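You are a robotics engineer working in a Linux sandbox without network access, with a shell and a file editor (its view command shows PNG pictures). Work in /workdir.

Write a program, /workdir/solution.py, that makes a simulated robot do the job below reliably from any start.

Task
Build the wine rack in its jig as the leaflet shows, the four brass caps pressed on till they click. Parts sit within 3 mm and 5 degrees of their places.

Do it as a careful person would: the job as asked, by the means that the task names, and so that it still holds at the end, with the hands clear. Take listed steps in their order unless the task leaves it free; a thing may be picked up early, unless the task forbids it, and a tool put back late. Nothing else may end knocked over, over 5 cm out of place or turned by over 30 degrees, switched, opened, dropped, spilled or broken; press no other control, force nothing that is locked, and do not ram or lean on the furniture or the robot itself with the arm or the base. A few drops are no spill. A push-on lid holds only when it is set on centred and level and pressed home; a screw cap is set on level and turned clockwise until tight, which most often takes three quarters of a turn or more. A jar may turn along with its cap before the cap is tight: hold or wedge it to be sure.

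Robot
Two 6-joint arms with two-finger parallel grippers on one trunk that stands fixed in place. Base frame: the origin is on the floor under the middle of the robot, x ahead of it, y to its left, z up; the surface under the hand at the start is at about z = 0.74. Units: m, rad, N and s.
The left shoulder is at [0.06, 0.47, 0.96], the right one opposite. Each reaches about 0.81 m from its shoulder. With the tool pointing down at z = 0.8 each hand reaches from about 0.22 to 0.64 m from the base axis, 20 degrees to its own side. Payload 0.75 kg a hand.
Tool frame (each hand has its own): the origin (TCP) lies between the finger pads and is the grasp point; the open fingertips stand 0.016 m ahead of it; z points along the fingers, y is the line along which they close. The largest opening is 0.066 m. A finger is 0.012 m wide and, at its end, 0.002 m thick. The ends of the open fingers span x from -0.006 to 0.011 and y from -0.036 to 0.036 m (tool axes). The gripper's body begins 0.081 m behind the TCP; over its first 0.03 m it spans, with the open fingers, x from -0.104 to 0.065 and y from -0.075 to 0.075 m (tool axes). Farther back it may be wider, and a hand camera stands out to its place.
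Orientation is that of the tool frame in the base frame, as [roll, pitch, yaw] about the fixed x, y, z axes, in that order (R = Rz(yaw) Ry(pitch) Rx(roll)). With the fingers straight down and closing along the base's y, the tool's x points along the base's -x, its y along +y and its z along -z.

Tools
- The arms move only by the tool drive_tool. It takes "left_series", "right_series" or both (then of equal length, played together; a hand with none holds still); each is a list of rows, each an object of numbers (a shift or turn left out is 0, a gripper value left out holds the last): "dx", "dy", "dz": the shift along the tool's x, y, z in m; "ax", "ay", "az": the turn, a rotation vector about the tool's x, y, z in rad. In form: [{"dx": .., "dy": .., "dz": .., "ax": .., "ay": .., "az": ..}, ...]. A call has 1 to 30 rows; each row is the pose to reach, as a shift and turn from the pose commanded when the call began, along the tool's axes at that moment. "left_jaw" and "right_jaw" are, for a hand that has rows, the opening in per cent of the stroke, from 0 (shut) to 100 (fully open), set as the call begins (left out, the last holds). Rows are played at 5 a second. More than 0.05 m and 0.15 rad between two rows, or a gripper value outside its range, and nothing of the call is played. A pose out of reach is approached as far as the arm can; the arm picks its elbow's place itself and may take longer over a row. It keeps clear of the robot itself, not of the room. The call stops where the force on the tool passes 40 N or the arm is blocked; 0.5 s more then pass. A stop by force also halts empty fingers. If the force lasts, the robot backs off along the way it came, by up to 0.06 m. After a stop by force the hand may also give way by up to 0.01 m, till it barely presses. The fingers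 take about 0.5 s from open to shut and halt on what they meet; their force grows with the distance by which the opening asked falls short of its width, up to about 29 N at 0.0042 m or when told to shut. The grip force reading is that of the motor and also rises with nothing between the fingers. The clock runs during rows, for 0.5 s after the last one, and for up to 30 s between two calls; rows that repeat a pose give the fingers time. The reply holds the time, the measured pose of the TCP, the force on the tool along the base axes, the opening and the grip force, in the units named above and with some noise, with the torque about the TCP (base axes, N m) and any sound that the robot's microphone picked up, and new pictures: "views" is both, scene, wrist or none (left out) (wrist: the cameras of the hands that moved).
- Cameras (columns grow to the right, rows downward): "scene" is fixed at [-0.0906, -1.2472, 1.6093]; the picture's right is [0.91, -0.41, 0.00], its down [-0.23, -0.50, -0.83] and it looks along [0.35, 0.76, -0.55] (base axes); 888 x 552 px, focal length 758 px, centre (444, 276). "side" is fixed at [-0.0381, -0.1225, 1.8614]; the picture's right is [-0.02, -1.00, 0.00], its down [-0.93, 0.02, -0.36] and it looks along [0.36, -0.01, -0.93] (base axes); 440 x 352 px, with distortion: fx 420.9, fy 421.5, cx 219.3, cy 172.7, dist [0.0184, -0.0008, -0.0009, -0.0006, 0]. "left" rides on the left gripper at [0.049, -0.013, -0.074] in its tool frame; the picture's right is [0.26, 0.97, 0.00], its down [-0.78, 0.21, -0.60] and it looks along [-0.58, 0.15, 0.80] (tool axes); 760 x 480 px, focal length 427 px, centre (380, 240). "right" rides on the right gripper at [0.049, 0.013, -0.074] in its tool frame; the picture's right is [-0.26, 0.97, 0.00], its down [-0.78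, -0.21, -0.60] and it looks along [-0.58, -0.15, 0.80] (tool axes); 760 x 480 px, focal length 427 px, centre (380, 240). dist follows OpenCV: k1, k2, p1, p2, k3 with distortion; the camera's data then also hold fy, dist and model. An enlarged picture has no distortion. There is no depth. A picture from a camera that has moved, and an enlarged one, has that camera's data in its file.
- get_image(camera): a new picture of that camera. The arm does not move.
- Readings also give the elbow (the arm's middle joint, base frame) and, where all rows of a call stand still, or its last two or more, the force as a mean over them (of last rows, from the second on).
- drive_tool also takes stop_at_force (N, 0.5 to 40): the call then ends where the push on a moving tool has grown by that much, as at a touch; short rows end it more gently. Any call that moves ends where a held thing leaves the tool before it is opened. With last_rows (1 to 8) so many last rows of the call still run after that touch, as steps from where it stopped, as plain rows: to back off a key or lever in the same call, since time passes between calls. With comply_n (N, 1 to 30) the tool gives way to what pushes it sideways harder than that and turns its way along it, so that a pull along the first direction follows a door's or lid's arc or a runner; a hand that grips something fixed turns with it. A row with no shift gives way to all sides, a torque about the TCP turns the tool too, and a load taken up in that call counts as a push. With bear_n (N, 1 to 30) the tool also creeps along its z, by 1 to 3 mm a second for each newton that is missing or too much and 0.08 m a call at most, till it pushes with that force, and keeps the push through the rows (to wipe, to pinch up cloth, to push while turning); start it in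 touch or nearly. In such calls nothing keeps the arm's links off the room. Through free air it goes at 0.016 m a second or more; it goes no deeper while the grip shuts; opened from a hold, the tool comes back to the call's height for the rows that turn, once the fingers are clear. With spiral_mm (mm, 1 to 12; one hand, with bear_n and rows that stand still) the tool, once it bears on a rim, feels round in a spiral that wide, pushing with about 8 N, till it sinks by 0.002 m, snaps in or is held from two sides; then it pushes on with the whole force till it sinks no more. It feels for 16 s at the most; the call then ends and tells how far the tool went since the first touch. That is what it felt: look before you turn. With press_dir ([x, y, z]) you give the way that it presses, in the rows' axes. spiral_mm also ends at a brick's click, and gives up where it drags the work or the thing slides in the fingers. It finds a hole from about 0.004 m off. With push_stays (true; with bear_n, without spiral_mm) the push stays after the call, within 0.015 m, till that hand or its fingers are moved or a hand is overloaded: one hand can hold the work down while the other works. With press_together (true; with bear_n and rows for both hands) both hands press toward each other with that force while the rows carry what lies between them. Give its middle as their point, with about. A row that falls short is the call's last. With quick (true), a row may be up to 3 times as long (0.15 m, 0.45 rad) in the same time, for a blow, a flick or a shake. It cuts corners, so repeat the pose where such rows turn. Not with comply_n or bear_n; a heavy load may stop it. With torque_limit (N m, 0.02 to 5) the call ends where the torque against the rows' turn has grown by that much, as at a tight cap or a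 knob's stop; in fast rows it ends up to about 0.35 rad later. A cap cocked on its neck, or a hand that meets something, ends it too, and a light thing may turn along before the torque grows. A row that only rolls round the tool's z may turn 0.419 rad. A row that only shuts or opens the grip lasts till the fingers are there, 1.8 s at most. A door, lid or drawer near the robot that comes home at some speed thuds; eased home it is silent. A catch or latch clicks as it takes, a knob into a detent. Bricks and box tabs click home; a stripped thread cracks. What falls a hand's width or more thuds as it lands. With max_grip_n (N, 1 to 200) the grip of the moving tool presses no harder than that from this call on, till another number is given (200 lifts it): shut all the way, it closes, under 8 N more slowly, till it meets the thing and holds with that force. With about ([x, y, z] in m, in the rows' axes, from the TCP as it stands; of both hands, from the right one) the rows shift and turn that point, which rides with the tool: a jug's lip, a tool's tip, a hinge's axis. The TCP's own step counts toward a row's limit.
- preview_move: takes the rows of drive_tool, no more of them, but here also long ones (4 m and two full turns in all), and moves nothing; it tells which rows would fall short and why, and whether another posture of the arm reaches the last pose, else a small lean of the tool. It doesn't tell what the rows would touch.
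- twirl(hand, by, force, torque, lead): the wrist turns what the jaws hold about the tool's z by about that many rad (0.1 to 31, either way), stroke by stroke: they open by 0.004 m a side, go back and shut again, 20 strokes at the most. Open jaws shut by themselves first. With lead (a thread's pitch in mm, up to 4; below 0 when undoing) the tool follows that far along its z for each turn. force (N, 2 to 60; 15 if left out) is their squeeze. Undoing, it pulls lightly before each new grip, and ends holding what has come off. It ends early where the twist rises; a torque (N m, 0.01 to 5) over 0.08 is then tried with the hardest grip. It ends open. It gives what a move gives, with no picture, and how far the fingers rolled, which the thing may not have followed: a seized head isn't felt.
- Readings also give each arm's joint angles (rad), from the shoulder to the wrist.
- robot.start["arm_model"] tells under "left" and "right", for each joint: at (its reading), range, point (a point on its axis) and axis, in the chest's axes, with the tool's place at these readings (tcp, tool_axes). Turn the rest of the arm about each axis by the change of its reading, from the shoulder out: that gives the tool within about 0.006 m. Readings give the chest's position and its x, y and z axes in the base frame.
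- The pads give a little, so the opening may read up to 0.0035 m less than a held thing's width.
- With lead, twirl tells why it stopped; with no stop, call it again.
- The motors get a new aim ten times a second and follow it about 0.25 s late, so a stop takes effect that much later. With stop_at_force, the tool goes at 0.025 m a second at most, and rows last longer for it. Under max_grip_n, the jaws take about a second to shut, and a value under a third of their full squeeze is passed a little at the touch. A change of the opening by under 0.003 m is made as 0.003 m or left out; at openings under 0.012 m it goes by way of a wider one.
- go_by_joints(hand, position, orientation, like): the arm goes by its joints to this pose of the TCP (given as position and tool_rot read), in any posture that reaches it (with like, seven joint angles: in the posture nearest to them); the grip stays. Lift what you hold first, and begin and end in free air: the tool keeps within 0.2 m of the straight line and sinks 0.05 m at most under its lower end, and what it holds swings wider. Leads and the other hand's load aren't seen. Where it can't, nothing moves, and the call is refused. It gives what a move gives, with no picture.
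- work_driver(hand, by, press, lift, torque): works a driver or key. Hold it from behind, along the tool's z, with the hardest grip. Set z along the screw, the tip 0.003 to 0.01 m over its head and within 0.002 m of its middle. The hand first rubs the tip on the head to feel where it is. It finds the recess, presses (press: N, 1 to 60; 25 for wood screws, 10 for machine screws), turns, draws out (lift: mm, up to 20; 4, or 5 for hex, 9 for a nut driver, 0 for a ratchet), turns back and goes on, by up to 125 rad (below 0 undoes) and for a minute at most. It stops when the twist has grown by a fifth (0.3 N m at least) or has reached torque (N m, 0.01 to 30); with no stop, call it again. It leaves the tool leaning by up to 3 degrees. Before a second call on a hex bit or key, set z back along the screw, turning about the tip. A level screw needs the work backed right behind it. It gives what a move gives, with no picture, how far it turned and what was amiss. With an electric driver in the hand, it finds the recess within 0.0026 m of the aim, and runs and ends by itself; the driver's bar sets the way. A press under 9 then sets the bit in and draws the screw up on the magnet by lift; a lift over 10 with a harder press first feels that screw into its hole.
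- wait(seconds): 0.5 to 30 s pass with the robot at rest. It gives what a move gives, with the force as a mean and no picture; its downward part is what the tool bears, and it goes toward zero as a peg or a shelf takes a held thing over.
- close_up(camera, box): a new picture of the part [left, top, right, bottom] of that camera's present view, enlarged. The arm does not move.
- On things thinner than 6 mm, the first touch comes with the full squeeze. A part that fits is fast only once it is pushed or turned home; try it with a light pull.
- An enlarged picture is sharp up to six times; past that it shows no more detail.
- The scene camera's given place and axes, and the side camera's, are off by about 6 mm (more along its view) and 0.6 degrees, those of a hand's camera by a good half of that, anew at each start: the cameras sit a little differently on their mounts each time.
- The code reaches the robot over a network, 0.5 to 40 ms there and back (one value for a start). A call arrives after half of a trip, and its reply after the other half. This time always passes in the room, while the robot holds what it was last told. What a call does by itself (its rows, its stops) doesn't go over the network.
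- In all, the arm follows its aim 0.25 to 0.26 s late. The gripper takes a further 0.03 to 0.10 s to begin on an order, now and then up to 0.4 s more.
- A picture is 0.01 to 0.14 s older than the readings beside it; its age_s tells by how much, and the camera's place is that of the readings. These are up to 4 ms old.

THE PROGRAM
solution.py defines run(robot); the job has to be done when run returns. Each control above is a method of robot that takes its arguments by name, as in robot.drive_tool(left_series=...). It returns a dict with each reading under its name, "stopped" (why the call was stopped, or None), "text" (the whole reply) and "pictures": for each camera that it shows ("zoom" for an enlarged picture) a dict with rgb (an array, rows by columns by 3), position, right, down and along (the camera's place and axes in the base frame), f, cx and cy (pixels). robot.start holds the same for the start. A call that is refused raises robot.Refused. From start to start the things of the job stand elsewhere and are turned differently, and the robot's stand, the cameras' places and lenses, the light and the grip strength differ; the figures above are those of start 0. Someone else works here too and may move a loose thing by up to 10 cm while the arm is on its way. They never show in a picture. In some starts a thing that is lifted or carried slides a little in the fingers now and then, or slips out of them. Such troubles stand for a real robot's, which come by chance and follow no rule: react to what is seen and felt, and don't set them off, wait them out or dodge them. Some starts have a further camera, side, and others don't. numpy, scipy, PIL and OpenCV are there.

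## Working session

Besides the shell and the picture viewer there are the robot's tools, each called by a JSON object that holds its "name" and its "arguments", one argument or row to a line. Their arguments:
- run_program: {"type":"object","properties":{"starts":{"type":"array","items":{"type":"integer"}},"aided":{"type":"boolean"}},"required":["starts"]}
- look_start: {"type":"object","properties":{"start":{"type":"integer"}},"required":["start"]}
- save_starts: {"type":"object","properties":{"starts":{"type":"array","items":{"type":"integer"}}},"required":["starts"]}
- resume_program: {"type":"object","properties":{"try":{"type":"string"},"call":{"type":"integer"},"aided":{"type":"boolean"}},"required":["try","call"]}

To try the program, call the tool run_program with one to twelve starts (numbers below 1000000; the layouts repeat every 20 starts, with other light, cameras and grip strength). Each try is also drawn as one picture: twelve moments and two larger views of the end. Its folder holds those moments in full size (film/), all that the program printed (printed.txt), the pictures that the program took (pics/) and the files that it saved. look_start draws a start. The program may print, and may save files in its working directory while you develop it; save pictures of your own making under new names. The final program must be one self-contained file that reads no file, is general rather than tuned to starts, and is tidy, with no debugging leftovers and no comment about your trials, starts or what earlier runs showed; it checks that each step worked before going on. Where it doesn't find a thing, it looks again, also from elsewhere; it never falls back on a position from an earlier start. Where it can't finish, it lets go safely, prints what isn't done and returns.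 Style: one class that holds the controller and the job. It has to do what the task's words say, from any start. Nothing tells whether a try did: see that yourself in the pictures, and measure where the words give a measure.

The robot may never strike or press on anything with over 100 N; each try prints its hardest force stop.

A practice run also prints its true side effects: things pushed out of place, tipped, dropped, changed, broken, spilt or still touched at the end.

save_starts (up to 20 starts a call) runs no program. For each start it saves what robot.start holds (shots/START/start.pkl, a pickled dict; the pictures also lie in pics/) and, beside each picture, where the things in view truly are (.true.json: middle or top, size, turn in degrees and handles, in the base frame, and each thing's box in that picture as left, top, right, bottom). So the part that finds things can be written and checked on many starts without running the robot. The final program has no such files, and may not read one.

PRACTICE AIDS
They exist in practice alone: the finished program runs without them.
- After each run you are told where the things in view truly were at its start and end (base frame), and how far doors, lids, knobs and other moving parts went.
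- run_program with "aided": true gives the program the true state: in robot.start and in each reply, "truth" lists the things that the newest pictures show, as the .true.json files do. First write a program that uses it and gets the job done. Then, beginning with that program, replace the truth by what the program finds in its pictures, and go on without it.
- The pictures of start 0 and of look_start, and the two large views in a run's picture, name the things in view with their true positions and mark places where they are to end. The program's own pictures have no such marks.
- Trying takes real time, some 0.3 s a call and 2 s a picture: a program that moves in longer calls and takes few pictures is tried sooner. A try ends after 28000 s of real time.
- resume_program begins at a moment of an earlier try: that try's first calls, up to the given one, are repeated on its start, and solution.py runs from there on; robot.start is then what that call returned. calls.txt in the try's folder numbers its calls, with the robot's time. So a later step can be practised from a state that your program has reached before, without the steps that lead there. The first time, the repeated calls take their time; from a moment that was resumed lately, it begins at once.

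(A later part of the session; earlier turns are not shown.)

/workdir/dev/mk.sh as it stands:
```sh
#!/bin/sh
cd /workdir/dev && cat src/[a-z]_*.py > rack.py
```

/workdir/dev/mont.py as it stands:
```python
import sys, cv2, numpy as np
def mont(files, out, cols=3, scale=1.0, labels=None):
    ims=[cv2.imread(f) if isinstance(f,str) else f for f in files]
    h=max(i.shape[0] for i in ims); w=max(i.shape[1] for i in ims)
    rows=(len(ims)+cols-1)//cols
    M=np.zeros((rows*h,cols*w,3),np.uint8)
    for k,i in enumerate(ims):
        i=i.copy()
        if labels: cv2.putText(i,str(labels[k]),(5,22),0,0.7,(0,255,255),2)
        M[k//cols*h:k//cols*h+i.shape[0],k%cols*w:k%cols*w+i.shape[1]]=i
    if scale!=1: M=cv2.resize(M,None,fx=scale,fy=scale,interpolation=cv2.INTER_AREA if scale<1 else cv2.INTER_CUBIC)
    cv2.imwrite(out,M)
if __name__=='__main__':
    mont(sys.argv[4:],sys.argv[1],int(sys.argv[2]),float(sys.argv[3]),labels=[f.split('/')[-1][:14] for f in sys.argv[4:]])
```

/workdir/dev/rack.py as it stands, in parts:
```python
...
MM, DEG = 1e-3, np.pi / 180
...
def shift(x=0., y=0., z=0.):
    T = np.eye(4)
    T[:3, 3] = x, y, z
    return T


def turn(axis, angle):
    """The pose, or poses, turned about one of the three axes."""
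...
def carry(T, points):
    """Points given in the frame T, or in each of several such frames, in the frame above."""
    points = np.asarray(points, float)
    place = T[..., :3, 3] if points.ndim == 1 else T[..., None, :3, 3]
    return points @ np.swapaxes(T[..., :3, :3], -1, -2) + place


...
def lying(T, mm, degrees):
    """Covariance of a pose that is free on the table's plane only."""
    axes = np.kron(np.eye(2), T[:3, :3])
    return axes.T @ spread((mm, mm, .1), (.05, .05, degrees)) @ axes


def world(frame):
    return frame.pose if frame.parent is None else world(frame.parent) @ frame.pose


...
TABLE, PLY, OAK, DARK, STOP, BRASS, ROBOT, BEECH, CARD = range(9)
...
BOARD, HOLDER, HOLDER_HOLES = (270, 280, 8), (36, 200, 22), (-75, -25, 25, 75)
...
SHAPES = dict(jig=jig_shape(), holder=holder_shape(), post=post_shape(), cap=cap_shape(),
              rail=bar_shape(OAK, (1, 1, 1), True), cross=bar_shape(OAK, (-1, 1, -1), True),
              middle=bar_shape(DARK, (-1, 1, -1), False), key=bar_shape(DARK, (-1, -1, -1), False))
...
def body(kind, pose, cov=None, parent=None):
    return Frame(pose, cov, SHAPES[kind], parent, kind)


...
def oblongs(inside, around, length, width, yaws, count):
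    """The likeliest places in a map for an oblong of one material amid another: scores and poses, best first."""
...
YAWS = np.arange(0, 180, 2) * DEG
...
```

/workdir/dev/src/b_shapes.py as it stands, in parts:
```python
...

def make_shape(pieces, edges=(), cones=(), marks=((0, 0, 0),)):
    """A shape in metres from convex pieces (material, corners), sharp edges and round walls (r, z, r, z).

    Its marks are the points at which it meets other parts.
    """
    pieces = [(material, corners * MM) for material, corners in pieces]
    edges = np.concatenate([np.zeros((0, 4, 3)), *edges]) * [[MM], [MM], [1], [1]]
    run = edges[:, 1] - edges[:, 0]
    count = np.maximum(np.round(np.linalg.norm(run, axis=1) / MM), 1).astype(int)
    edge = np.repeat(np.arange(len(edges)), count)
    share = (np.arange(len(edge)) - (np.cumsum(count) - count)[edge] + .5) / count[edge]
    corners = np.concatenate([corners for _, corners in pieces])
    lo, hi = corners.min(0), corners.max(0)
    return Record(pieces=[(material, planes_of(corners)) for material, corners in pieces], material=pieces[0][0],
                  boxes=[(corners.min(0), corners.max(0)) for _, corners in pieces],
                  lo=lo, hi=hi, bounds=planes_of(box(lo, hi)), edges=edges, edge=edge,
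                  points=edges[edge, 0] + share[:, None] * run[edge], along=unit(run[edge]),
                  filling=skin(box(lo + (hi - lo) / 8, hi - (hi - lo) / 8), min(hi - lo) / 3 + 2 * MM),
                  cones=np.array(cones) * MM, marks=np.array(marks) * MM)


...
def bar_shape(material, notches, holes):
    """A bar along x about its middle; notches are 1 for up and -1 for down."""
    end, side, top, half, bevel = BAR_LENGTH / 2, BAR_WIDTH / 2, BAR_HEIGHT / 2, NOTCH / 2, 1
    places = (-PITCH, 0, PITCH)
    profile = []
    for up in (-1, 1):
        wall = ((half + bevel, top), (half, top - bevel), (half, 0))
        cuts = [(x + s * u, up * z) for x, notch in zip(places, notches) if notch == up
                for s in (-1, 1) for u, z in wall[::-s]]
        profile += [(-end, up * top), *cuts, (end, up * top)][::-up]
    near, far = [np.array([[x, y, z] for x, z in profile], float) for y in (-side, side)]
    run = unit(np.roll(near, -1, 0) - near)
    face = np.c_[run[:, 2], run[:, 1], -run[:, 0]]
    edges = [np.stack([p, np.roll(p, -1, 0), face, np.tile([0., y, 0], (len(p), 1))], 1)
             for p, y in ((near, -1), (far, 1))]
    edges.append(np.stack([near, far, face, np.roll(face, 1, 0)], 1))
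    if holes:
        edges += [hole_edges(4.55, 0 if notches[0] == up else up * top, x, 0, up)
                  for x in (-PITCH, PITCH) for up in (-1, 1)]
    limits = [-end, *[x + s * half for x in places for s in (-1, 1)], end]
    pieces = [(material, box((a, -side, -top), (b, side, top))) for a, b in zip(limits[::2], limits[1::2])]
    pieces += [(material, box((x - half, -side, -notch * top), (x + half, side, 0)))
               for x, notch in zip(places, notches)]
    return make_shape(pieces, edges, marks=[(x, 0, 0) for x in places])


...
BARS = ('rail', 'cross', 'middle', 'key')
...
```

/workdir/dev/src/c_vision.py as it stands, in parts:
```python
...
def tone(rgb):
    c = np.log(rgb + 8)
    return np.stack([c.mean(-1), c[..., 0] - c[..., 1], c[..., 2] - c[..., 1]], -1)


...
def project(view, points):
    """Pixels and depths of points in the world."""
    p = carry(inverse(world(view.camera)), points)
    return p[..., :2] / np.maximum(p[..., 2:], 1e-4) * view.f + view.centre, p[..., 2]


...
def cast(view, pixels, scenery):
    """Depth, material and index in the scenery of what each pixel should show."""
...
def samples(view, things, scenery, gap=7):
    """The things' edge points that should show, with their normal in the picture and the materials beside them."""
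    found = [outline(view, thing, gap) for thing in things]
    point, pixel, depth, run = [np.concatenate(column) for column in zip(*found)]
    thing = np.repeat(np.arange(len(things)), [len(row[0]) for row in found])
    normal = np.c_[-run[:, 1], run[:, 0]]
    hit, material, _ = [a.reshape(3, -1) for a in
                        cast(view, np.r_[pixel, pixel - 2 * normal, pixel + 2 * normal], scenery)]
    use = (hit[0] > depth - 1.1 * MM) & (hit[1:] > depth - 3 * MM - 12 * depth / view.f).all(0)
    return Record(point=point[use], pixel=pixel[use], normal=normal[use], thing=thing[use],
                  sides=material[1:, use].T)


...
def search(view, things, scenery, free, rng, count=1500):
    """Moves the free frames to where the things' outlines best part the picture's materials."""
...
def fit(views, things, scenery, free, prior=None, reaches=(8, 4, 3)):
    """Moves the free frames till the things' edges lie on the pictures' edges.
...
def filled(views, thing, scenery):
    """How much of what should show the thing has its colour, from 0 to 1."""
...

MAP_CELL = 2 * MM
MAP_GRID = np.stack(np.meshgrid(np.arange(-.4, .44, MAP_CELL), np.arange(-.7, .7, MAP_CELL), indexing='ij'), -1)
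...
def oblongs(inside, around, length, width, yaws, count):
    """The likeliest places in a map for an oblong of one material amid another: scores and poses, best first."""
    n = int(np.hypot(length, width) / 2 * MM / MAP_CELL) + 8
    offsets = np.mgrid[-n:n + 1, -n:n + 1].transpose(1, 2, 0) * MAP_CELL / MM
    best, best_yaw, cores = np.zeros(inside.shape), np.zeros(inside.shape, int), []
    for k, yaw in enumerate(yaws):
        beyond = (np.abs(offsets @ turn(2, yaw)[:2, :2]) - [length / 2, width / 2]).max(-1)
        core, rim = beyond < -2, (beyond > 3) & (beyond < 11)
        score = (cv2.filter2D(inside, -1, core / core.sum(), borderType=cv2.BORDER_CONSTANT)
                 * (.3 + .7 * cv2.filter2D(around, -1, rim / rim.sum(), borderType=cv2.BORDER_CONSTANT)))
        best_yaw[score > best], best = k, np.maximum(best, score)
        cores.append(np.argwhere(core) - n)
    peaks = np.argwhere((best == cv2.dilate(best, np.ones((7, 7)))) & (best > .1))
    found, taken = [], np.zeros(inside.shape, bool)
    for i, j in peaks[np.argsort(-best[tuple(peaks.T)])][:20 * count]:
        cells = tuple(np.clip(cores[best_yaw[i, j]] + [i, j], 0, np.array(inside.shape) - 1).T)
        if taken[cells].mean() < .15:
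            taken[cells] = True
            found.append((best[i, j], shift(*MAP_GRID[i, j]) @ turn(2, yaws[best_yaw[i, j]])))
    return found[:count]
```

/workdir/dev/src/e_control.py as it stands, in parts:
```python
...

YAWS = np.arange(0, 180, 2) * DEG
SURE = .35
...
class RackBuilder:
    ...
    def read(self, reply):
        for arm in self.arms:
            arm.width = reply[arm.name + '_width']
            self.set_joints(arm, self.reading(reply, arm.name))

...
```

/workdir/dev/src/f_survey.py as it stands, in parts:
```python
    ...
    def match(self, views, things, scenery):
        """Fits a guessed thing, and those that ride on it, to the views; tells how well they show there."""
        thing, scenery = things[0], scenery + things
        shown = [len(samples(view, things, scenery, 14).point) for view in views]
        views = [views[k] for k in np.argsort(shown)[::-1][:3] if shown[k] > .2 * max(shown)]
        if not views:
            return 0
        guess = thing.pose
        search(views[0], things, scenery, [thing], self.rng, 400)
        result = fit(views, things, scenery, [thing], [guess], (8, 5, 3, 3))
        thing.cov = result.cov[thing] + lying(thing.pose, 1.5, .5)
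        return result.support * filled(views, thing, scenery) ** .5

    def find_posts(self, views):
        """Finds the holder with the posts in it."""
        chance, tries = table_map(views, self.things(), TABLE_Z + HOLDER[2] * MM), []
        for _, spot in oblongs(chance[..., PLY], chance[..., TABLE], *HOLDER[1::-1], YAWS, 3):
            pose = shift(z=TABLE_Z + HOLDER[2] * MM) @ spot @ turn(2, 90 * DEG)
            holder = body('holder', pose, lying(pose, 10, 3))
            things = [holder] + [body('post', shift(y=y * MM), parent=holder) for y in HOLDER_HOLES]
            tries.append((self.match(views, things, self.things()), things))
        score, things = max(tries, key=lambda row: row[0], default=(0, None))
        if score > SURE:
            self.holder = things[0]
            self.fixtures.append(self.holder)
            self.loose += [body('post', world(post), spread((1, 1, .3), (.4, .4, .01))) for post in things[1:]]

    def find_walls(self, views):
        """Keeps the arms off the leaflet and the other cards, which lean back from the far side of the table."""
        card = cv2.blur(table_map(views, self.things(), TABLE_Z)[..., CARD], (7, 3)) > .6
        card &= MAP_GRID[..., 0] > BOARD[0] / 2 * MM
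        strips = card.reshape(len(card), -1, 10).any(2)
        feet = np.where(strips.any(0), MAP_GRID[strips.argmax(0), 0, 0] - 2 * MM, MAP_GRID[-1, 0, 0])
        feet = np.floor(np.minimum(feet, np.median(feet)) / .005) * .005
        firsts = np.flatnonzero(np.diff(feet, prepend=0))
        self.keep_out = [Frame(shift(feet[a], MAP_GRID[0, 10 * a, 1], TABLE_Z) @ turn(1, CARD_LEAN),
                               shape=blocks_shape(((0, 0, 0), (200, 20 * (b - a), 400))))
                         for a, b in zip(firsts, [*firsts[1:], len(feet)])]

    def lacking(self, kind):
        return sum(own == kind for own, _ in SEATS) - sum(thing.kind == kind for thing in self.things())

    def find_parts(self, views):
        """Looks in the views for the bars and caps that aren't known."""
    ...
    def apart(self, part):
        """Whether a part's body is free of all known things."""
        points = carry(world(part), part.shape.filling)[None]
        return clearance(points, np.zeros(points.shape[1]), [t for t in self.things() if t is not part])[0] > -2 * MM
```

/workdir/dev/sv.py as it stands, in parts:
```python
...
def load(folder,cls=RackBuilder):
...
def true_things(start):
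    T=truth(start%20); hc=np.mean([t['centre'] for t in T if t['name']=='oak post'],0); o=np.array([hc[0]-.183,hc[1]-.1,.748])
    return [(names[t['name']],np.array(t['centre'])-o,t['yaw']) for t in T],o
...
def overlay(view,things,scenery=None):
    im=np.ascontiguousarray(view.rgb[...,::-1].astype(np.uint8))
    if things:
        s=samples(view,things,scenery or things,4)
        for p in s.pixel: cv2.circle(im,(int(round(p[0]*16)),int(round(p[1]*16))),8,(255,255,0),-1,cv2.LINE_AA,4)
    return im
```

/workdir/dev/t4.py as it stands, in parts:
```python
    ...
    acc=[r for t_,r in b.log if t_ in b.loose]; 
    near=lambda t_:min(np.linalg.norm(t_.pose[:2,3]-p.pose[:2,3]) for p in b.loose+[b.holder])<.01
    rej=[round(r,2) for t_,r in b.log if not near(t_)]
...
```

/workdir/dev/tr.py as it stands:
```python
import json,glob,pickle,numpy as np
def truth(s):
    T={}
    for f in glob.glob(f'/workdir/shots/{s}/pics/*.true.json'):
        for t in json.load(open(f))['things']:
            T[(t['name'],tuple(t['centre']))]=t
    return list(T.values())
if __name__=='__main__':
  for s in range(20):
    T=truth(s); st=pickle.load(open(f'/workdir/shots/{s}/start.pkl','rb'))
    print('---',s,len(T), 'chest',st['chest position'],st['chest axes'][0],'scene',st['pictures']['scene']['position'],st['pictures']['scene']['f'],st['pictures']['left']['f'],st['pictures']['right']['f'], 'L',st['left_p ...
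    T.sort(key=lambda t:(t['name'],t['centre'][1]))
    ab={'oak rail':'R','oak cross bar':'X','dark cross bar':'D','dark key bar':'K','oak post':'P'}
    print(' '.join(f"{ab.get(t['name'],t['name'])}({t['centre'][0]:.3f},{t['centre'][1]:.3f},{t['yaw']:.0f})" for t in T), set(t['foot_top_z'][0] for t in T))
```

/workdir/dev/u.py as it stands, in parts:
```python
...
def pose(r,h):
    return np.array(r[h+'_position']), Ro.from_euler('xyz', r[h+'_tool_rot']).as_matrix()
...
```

View /workdir/dev/m1.png

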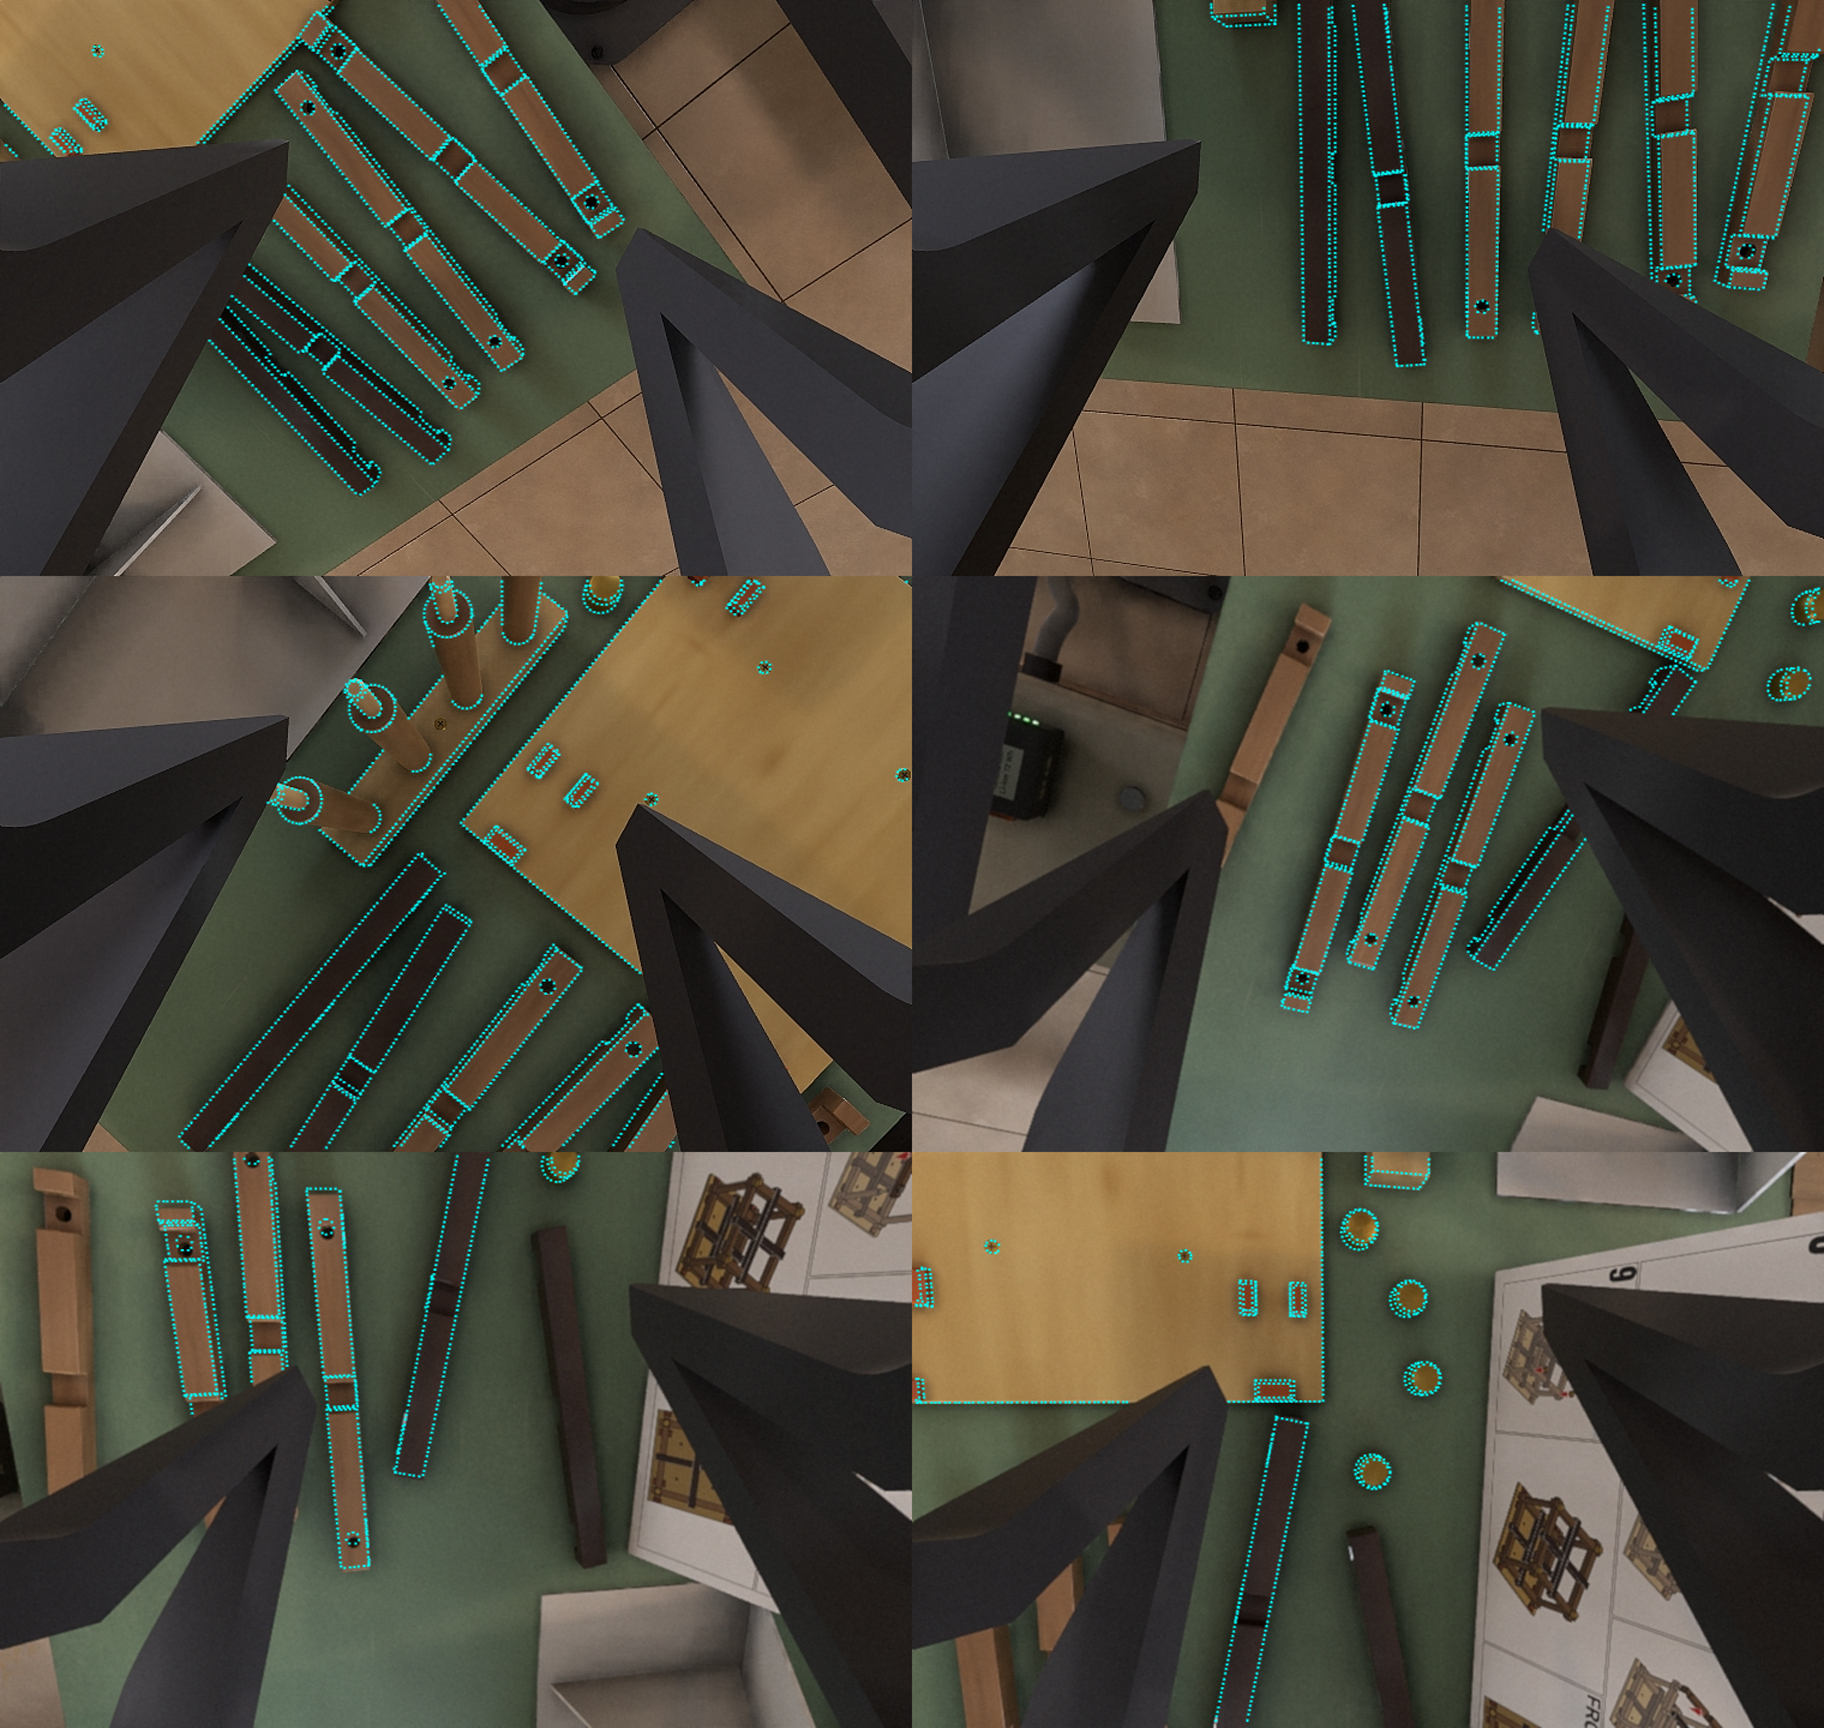

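```bash
cd /workdir/dev; python - <<'EOF'
s=open('src/c_vision.py').read()
s=s.replace('''    hit, material, _ = [a.reshape(3, -1) for a in
                        cast(view, np.r_[pixel, pixel - 2 * normal, pixel + 2 * normal], scenery)]
    use = (hit[0] > depth - 1.1 * MM) & (hit[1:] > depth - 3 * MM - 12 * depth / view.f).all(0)
''','''    hit, material, owner = [a.reshape(3, -1) for a in
                            cast(view, np.r_[pixel, pixel - 2 * normal, pixel + 2 * normal], scenery)]
    own = owner[1:] == np.array([(scenery + view.blinds).index(each) for each in things])[thing]
    use = (hit[0] > depth - 1.1 * MM) & (own | (hit[1:] > depth - 3 * MM - 12 * depth / view.f)).all(0)
''')
s=s.replace('MAP_CELL = 2 * MM','MAP_CELL = 4 * MM')
s=s.replace('''    n = int(np.hypot(length, width) / 2 * MM / MAP_CELL) + 8''','''    n = int(np.hypot(length, width) / 2 * MM / MAP_CELL) + 4''')
s=s.replace('''        core, rim = beyond < -2, (beyond > 3) & (beyond < 11)
        score = (cv2.filter2D(inside, -1, core / core.sum(), borderType=cv2.BORDER_CONSTANT)
                 * (.3 + .7 * cv2.filter2D(around, -1, rim / rim.sum(), borderType=cv2.BORDER_CONSTANT)))
''','''        core, rim = beyond < -1, (beyond > 2) & (beyond < 11)
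        within, without = [cv2.filter2D(chance, -1, np.float32(mask / mask.sum()), borderType=cv2.BORDER_CONSTANT)
                           for chance, mask in ((inside, core), (around, rim))]
        score = within * (.3 + .7 * without)
''')
s=s.replace('np.ones((7, 7))','np.ones((5, 5))')
s=s.replace('''MAP_CELL = 4''','''def notch_contrasts(views, bar, scenery):
    """For each notch's place on a bar's upper face, how unevenly that stretch is lit in each view that shows it."""
    T, contrasts = world(bar), [[] for _ in bar.shape.marks]
    up = np.round(T[2, :3])
    along, across = np.meshgrid(np.arange(-17, 18) * MM, np.array([-7, -6, 6, 7]) * MM)
    patch = along[..., None] * [1, 0, 0] + across[..., None] * np.cross(up, [1, 0, 0]) + up * bar.shape.hi
    for view in views:
        for mark, found in zip(bar.shape.marks, contrasts):
            pixel, depth = project(view, carry(T, mark + patch))
            if (depth > .02).all() and (pixel > 0).all() and (pixel < view.size - 1).all():
                if (cast(view, pixel[:, ::4].reshape(-1, 2), scenery)[0] > depth[:, ::4].ravel() - 3 * MM).all():
                    light = tone(cv2.remap(view.rgb, pixel.astype(np.float32), None, cv2.INTER_LINEAR))[..., 0].mean(0)
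                    found.append(np.std(light - np.linspace(light[:3].mean(), light[-3:].mean(), len(light))))
    return contrasts


MAP_CELL = 4''')
open('src/c_vision.py','w').write(s)
s=open('src/f_survey.py').read()
s=s.replace('(7, 3)) > .6','(3, 2)) > .6').replace('reshape(len(card), -1, 10)','reshape(len(card), -1, 5)').replace('10 * a','5 * a')
open('src/f_survey.py','w').write(s)
s=open('src/e_control.py').read().replace('np.arange(0, 180, 2)','np.arange(0, 180, 3)'); open('src/e_control.py','w').write(s)
EOF
./mk.sh; cat > t5.py <<'EOF'
from sv import *
R={}
for f in sys.argv[1:]:
    b,views,s=load(f); T,o=true_things(s)
    bars=[body(k,shift(*c)@turn(2,y*DEG)) for k,c,y in T if k!='post']
    for bar in bars:
        for c,n in zip(notch_contrasts(views,bar,bars),dict(rail=(1,1,1),cross=(0,1,0),middle=(0,1,0),key=(0,0,0))[bar.kind]):
            R.setdefault((bar.shape.material,n),[]).extend(c)
for k,v in R.items(): print(k,len(v),np.percentile(v,[0,2,10,50,90,98,100]).round(3))
EOF
python t5.py ../runs/007_start0 ../runs/011_start{1..10}
```

```text
(2, 1) 279 [0.092 0.153 0.168 0.214 0.354 0.479 0.584]
(2, 0) 160 [0.003 0.005 0.007 0.013 0.05  0.106 0.206]
(3, 0) 237 [0.008 0.01  0.012 0.018 0.029 0.038 0.168]
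(3, 1) 58 [0.07  0.073 0.105 0.183 0.275 0.339 0.469]
```

```bash
cd /workdir/dev; python - <<'EOF'
import re
s=open('src/c_vision.py').read()
a=s.index('def notch_contrasts'); b=s.index('MAP_CELL = 4')
s=s[:a]+'''def notches_agree(views, bar, scenery):
    """Whether a bar's upper face is unevenly lit where it should be notched and even elsewhere, from -1 to 1."""
    T, total = world(bar), 0
    up = np.round(T[2, :3])
    along, across = np.meshgrid(np.arange(-17, 18) * MM, np.array([-7, -6, 6, 7]) * MM)
    patch = along[..., None] * [1, 0, 0] + across[..., None] * np.cross(up, [1, 0, 0]) + up * bar.shape.hi
    for mark, notch in zip(bar.shape.marks, bar.shape.notches):
        votes = []
        for view in views:
            pixel, depth = project(view, carry(T, mark + patch))
            if (depth > .02).all() and (pixel > 0).all() and (pixel < view.size - 1).all():
                if (cast(view, pixel[:, ::4].reshape(-1, 2), scenery)[0] > depth[:, ::4].ravel() - 3 * MM).all():
                    light = tone(cv2.remap(view.rgb, pixel.astype(np.float32), None, cv2.INTER_LINEAR))[..., 0].mean(0)
                    light -= np.linspace(light[:3].mean(), light[-3:].mean(), len(light))
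                    votes.append(np.clip(np.log(light.std() / .07 + 1e-6), -1, 1))
        total += (1 if up[2] * notch >= 0 else -1) * sum(votes) / (len(votes) + .3) / 3
    return total


'''+s[b:]
open('src/c_vision.py','w').write(s)
s=open('src/b_shapes.py').read()
s=s.replace("marks=((0, 0, 0),)):","marks=((0, 0, 0),), notches=()):").replace("marks=np.array(marks) * MM)","marks=np.array(marks) * MM, notches=notches)").replace("marks=[(x, 0, 0) for x in places])","marks=[(x, 0, 0) for x in places], notches=notches)")
open('src/b_shapes.py','w').write(s)
s=open('src/f_survey.py').read()
s=s.replace('''        views = [views[k] for k in np.argsort(shown)[::-1][:3] if shown[k] > .2 * max(shown)]
        if not views:
            return 0
        guess = thing.pose
        search(views[0], things, scenery, [thing], self.rng, 400)
        result = fit(views, things, scenery, [thing], [guess], (8, 5, 3, 3))
        thing.cov = result.cov[thing] + lying(thing.pose, 1.5, .5)
        return result.support * filled(views, thing, scenery) ** .5
''','''        best = [views[k] for k in np.argsort(shown)[::-1][:3] if shown[k] > .2 * max(shown)]
        if not best:
            return 0
        guess = thing.pose
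        search(best[0], things, scenery, [thing], self.rng, 400)
        result = fit(best, things, scenery, [thing], [guess], (8, 5, 3, 3))
        thing.cov = result.cov[thing] + lying(thing.pose, 1.5, .5)
        notches = notches_agree(views, thing, scenery) if thing.kind in BARS else 0
        return result.support * filled(best, thing, scenery) ** .5 * (1 + notches / 2)
''')
open('src/f_survey.py','w').write(s)
EOF
./mk.sh; sed -i 's/b.loose+\[b.holder\])<.01/b.loose+b.fixtures)<.01/' t4.py; python t4.py ../runs/007_start0 ../runs/011_start{1..10}
```

```text
0 n 20 err 1.1 wrong [] holder 0.46 min acc 0.57 max rej 0.12 margin {'rail': 0.11, 'cross': 0.36, 'middle': 0.13, 'key': 0.25} walls [0.17, 0.175, 0.24, 0.245, 0.25, 0.255] 8 t 16.4
1 n 19 err 3.6 wrong [] holder 0.42 min acc 0.49 max rej 0.34 margin {'rail': 0.14, 'cross': 0.26, 'middle': 0.09, 'key': 0.23} walls [0.17, 0.245, 0.25, 0.255] 11 t 16.0
2 n 20 err 0.8 wrong [] holder 0.38 min acc 0.58 max rej 0.17 margin {'rail': 0.18, 'cross': 0.27, 'middle': 0.15, 'key': 0.28} walls [0.17, 0.18, 0.195, 0.25, 0.255] 7 t 18.0Traceback (most recent call last):
  File "/workdir/dev/t4.py", line 18, in <module>
    print(s,'n',len(b.loose),'err %.1f'%max(errs),'wrong',wrong,'holder %.2f'%[r for t_,r in b.log if t_ is b.holder][0],'min acc %.2f'%min(acc),'max rej',max(rej,default=0),'margin',{k:float(min(m for kk,m in marg if kk==k)) for k in BARS},'walls',sorted({round(float(w.pose[0,3]),3) for w in b.keep_out}),len(b.keep_out),'t %.1f'%(time.time()-t))
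                                                                              ~~~~~~~~~~~~~~~~~~~~~~~~~~~~~~~~~~~~~~~^^^
IndexError: list index out of range
```

```bash
cd /workdir/dev; cat > t6.py <<'EOF'
from sv import *
class D(RackBuilder):
    def match(self,views,things,scenery):
        r=super().match(views,things,scenery); self.log.append((things,r)); return r
ims=[]
for s in (2,3):
    b,views,s=load(f'../runs/011_start{s}',D); b.log=[]
    b.find_posts(views)
    things,r=max(b.log,key=lambda x:x[1]); print([(t[0].pose[:2,3].round(3),round(r,2)) for t,r in b.log])
    sc=[b.jig]+things
    for k in (3,7):
        res=fit([views[k]],things,sc,[things[0]],reaches=(3,)); print(res.due,res.found.round(0),filled([views[k]],things[0],sc))
        ims.append(overlay(views[k],things,sc))
mont(ims,'m1.png',2,1.2)
EOF
python t6.py
```

```text
[(array([0.183, 0.1  ]), np.float64(0.38))]
[[101  56  57  61  51]] [[69. 34. 35. 41. 35.]] 0.2983189719224363
[[21  0  0  0  0]] [[14.  0.  0.  0.  0.]] 0.0
[(array([0.182, 0.1  ]), np.float64(0.33))]
[[107  50  63  69  22]] [[67. 27. 38. 41. 14.]] 0.4120325451730785
[[22  0  0  0  0]] [[15.  0.  0.  0.  0.]] 0.0
```

View /workdir/dev/m1.png

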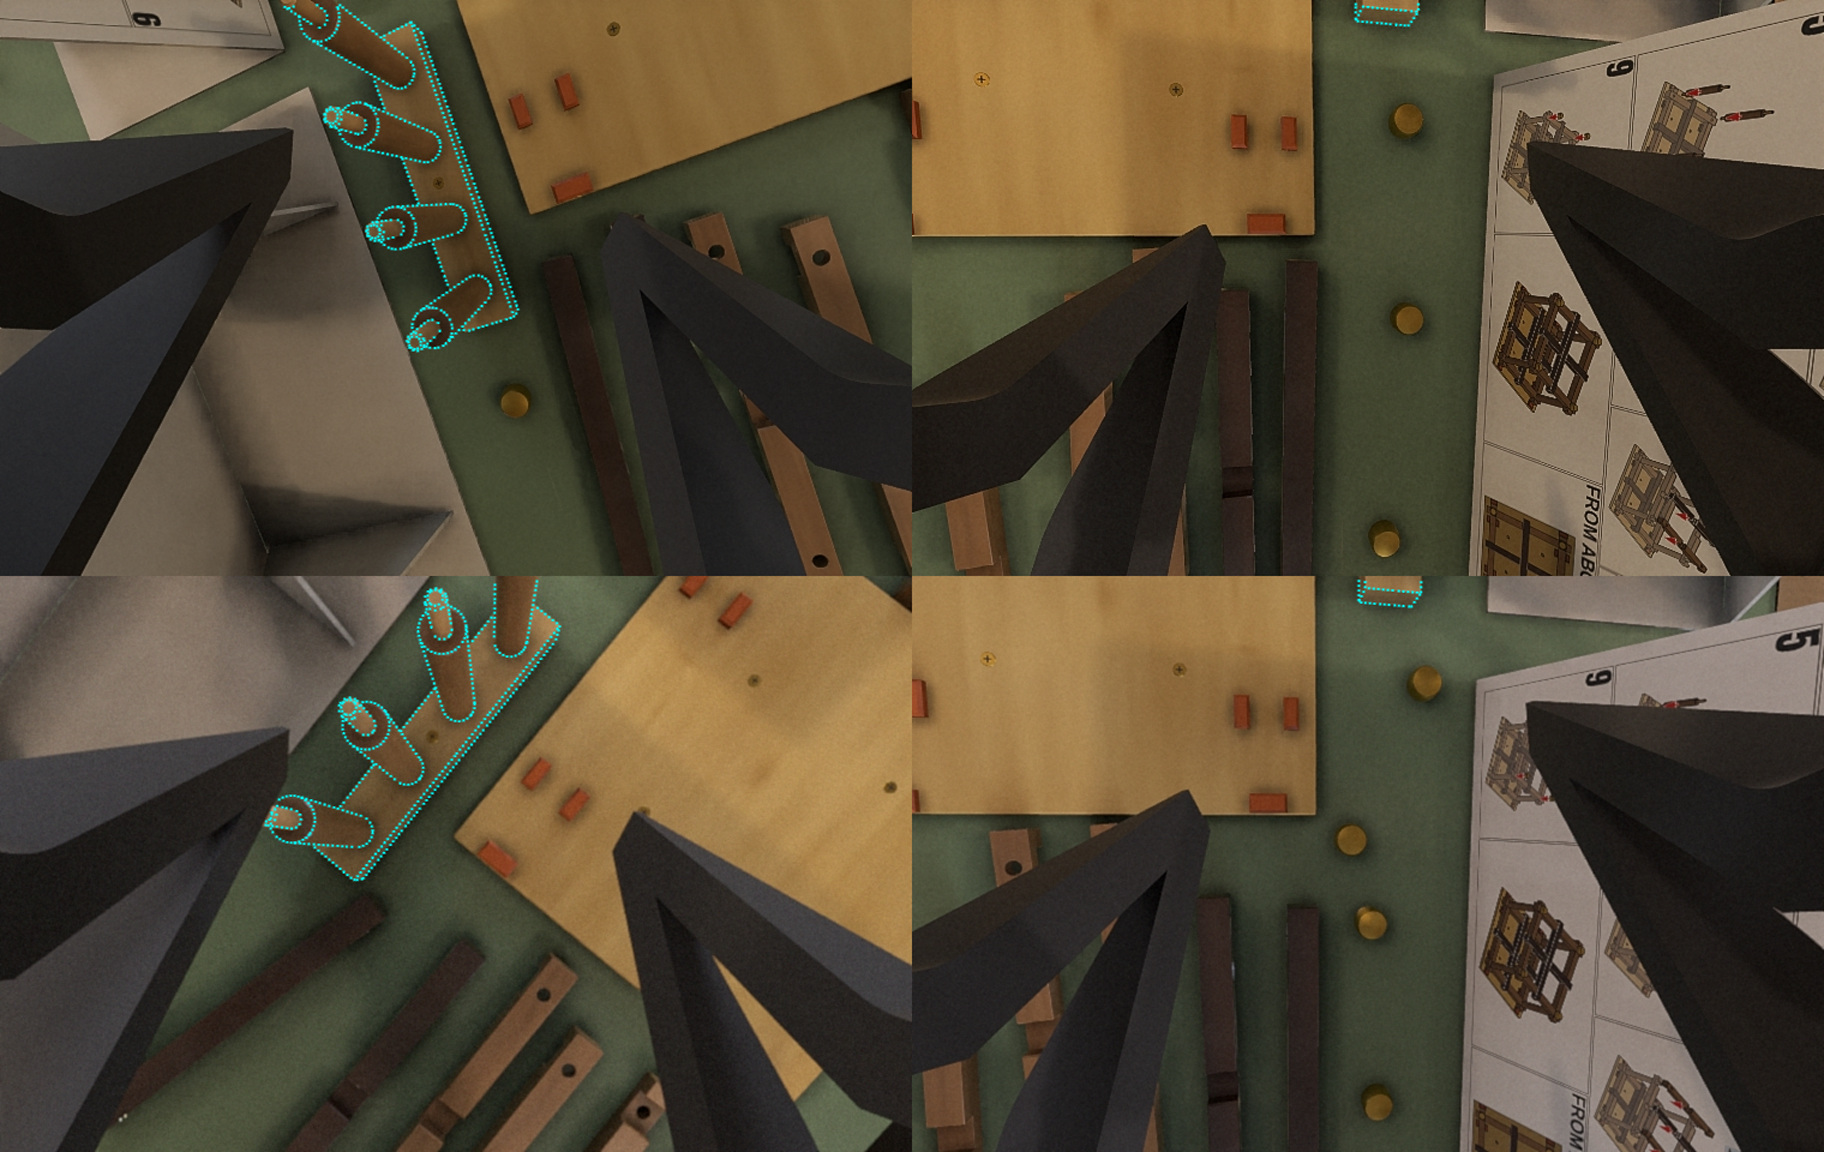

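```bash
cd /workdir/dev; python - <<'EOF'
s=open('src/f_survey.py').read()
s=s.replace("filled(best, thing, scenery) ** .5","np.mean([filled(best, each, scenery) for each in things]) ** .5")
s=s.replace("oblongs(chance[..., PLY], chance[..., TABLE], *HOLDER[1::-1], YAWS, 3)","oblongs(wood, chance[..., TABLE], *HOLDER[1::-1], YAWS, 4)")
s=s.replace("""        for _, spot in oblongs(wood""","""        wood = chance[..., PLY] + chance[..., BEECH] + chance[..., OAK] / 2
        for _, spot in oblongs(wood""")
open('src/f_survey.py','w').write(s)
EOF
./mk.sh; export OMP_NUM_THREADS=1 OPENBLAS_NUM_THREADS=1; (python t4.py ../runs/011_start{1..5} > o1 2>&1 &  python t4.py ../runs/007_start0 ../runs/011_start{6..10} > o2 2>&1; wait); cat o1 o2
```

```text
1 n 19 err 2.2 wrong [] holder 0.48 min acc 0.47 max rej 0.36 margin {'rail': 0.15, 'cross': 0.26, 'middle': 0.09, 'key': 0.24} walls [0.17, 0.245, 0.25, 0.255] 11 t 17.1
2 n 20 err 0.8 wrong [] holder 0.56 min acc 0.57 max rej 0.18 margin {'rail': 0.18, 'cross': 0.27, 'middle': 0.15, 'key': 0.28} walls [0.17, 0.18, 0.195, 0.25, 0.255] 7 t 16.3
3 n 19 err 2.5 wrong [] holder 0.45 min acc 0.56 max rej 0.46 margin {'rail': 0.18, 'cross': 0.22, 'middle': 0.14, 'key': 0.14} walls [0.17, 0.24, 0.245, 0.25] 8 t 18.2
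4 n 20 err 18.4 wrong [] holder 0.45 min acc 0.43 max rej 0.32 margin {'rail': 0.11, 'cross': 0.34, 'middle': 0.12, 'key': 0.22} walls [0.17, 0.24, 0.25, 0.255] 8 t 17.4
5 n 20 err 1.3 wrong [] holder 0.51 min acc 0.59 max rej 0.18 margin {'rail': 0.14, 'cross': 0.44, 'middle': 0.16, 'key': 0.24} walls [0.17, 0.25, 0.255] 5 t 18.4
0 n 20 err 1.1 wrong [] holder 0.52 min acc 0.58 max rej 0.13 margin {'rail': 0.1, 'cross': 0.37, 'middle': 0.13, 'key': 0.25} walls [0.17, 0.175, 0.24, 0.245, 0.25, 0.255] 8 t 16.3
6 n 20 err 1.5 wrong [] holder 0.48 min acc 0.56 max rej 0.47 margin {'rail': 0.2, 'cross': 0.43, 'middle': 0.13, 'key': 0.26} walls [0.17, 0.245, 0.25, 0.255] 6 t 15.6
7 n 20 err 21.1 wrong [] holder 0.48 min acc 0.49 max rej 0.13 margin {'rail': 0.09, 'cross': 0.42, 'middle': 0.14, 'key': 0.26} walls [0.17, 0.25, 0.255] 5 t 19.6
8 n 20 err 1.6 wrong [] holder 0.46 min acc 0.53 max rej 0.19 margin {'rail': 0.17, 'cross': 0.2, 'middle': 0.1, 'key': 0.2} walls [0.17, 0.235, 0.24, 0.245, 0.25, 0.255] 9 t 18.2
9 n 19 err 1.6 wrong [] holder 0.51 min acc 0.53 max rej 0.68 margin {'rail': 0.26, 'cross': 0.44, 'middle': 0.16, 'key': 0.27} walls [0.17, 0.245, 0.25, 0.255] 6 t 17.9
10 n 20 err 1.4 wrong [] holder 0.51 min acc 0.57 max rej 0.15 margin {'rail': 0.15, 'cross': 0.37, 'middle': 0.12, 'key': 0.25} walls [0.17, 0.235, 0.24, 0.245, 0.255] 7 t 18.5
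```

```bash
cd /workdir/dev; cat > t6.py <<'EOF'
from sv import *
class D(RackBuilder):
    def match(self,views,things,scenery):
        r=super().match(views,things,scenery); self.log.append((things[0],r)); return r
for s in sys.argv[1:]:
    b,views,s=load(f'../runs/011_start{s}',D); b.log=[]
    b.find_posts(views); b.find_walls(views); b.find_parts(views); T,o=true_things(s)
    print(s,{k:b.lacking(k) for k in SHAPES if k not in('jig','holder')})
    for t,r in b.log:
        if r>.25 and min(np.linalg.norm(t.pose[:2,3]-p.pose[:2,3]) for p in b.loose+b.fixtures)>.01:
            k,c,yaw=min(T,key=lambda u:np.linalg.norm(u[1][:2]-t.pose[:2,3])); print('  ',t.kind,round(r,2),t.pose[:2,3].round(3),b.apart(t),k,c.round(3))
EOF
(python t6.py 1 3 > o1 2>&1 &  python t6.py 9 6 > o2 2>&1; wait); cat o1 o2
```

```text
1 {'post': 0, 'cap': 0, 'rail': 1, 'cross': 0, 'middle': 0, 'key': 0}
   rail 0.32 [-0.147 -0.302] True rail [-0.15  -0.331  0.001]
   cross 0.36 [-0.147 -0.303] True rail [-0.15  -0.331  0.001]
3 {'post': 0, 'cap': 0, 'rail': 1, 'cross': 0, 'middle': 0, 'key': 0}
   rail 0.41 [-0.149 -0.292] True rail [-0.151 -0.313  0.001]
   cross 0.46 [-0.148 -0.292] True rail [-0.151 -0.313  0.001]
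9 {'post': 0, 'cap': 0, 'rail': 1, 'cross': 0, 'middle': 0, 'key': 0}
   rail 0.59 [-0.15 -0.28] True rail [-0.151 -0.296  0.001]
   cross 0.68 [-0.15  -0.276] True rail [-0.151 -0.296  0.001]
6 {'post': 0, 'cap': 0, 'rail': 0, 'cross': 0, 'middle': 0, 'key': 0}
   cross 0.47 [-0.154 -0.327] False rail [-0.156 -0.311  0.001]
```

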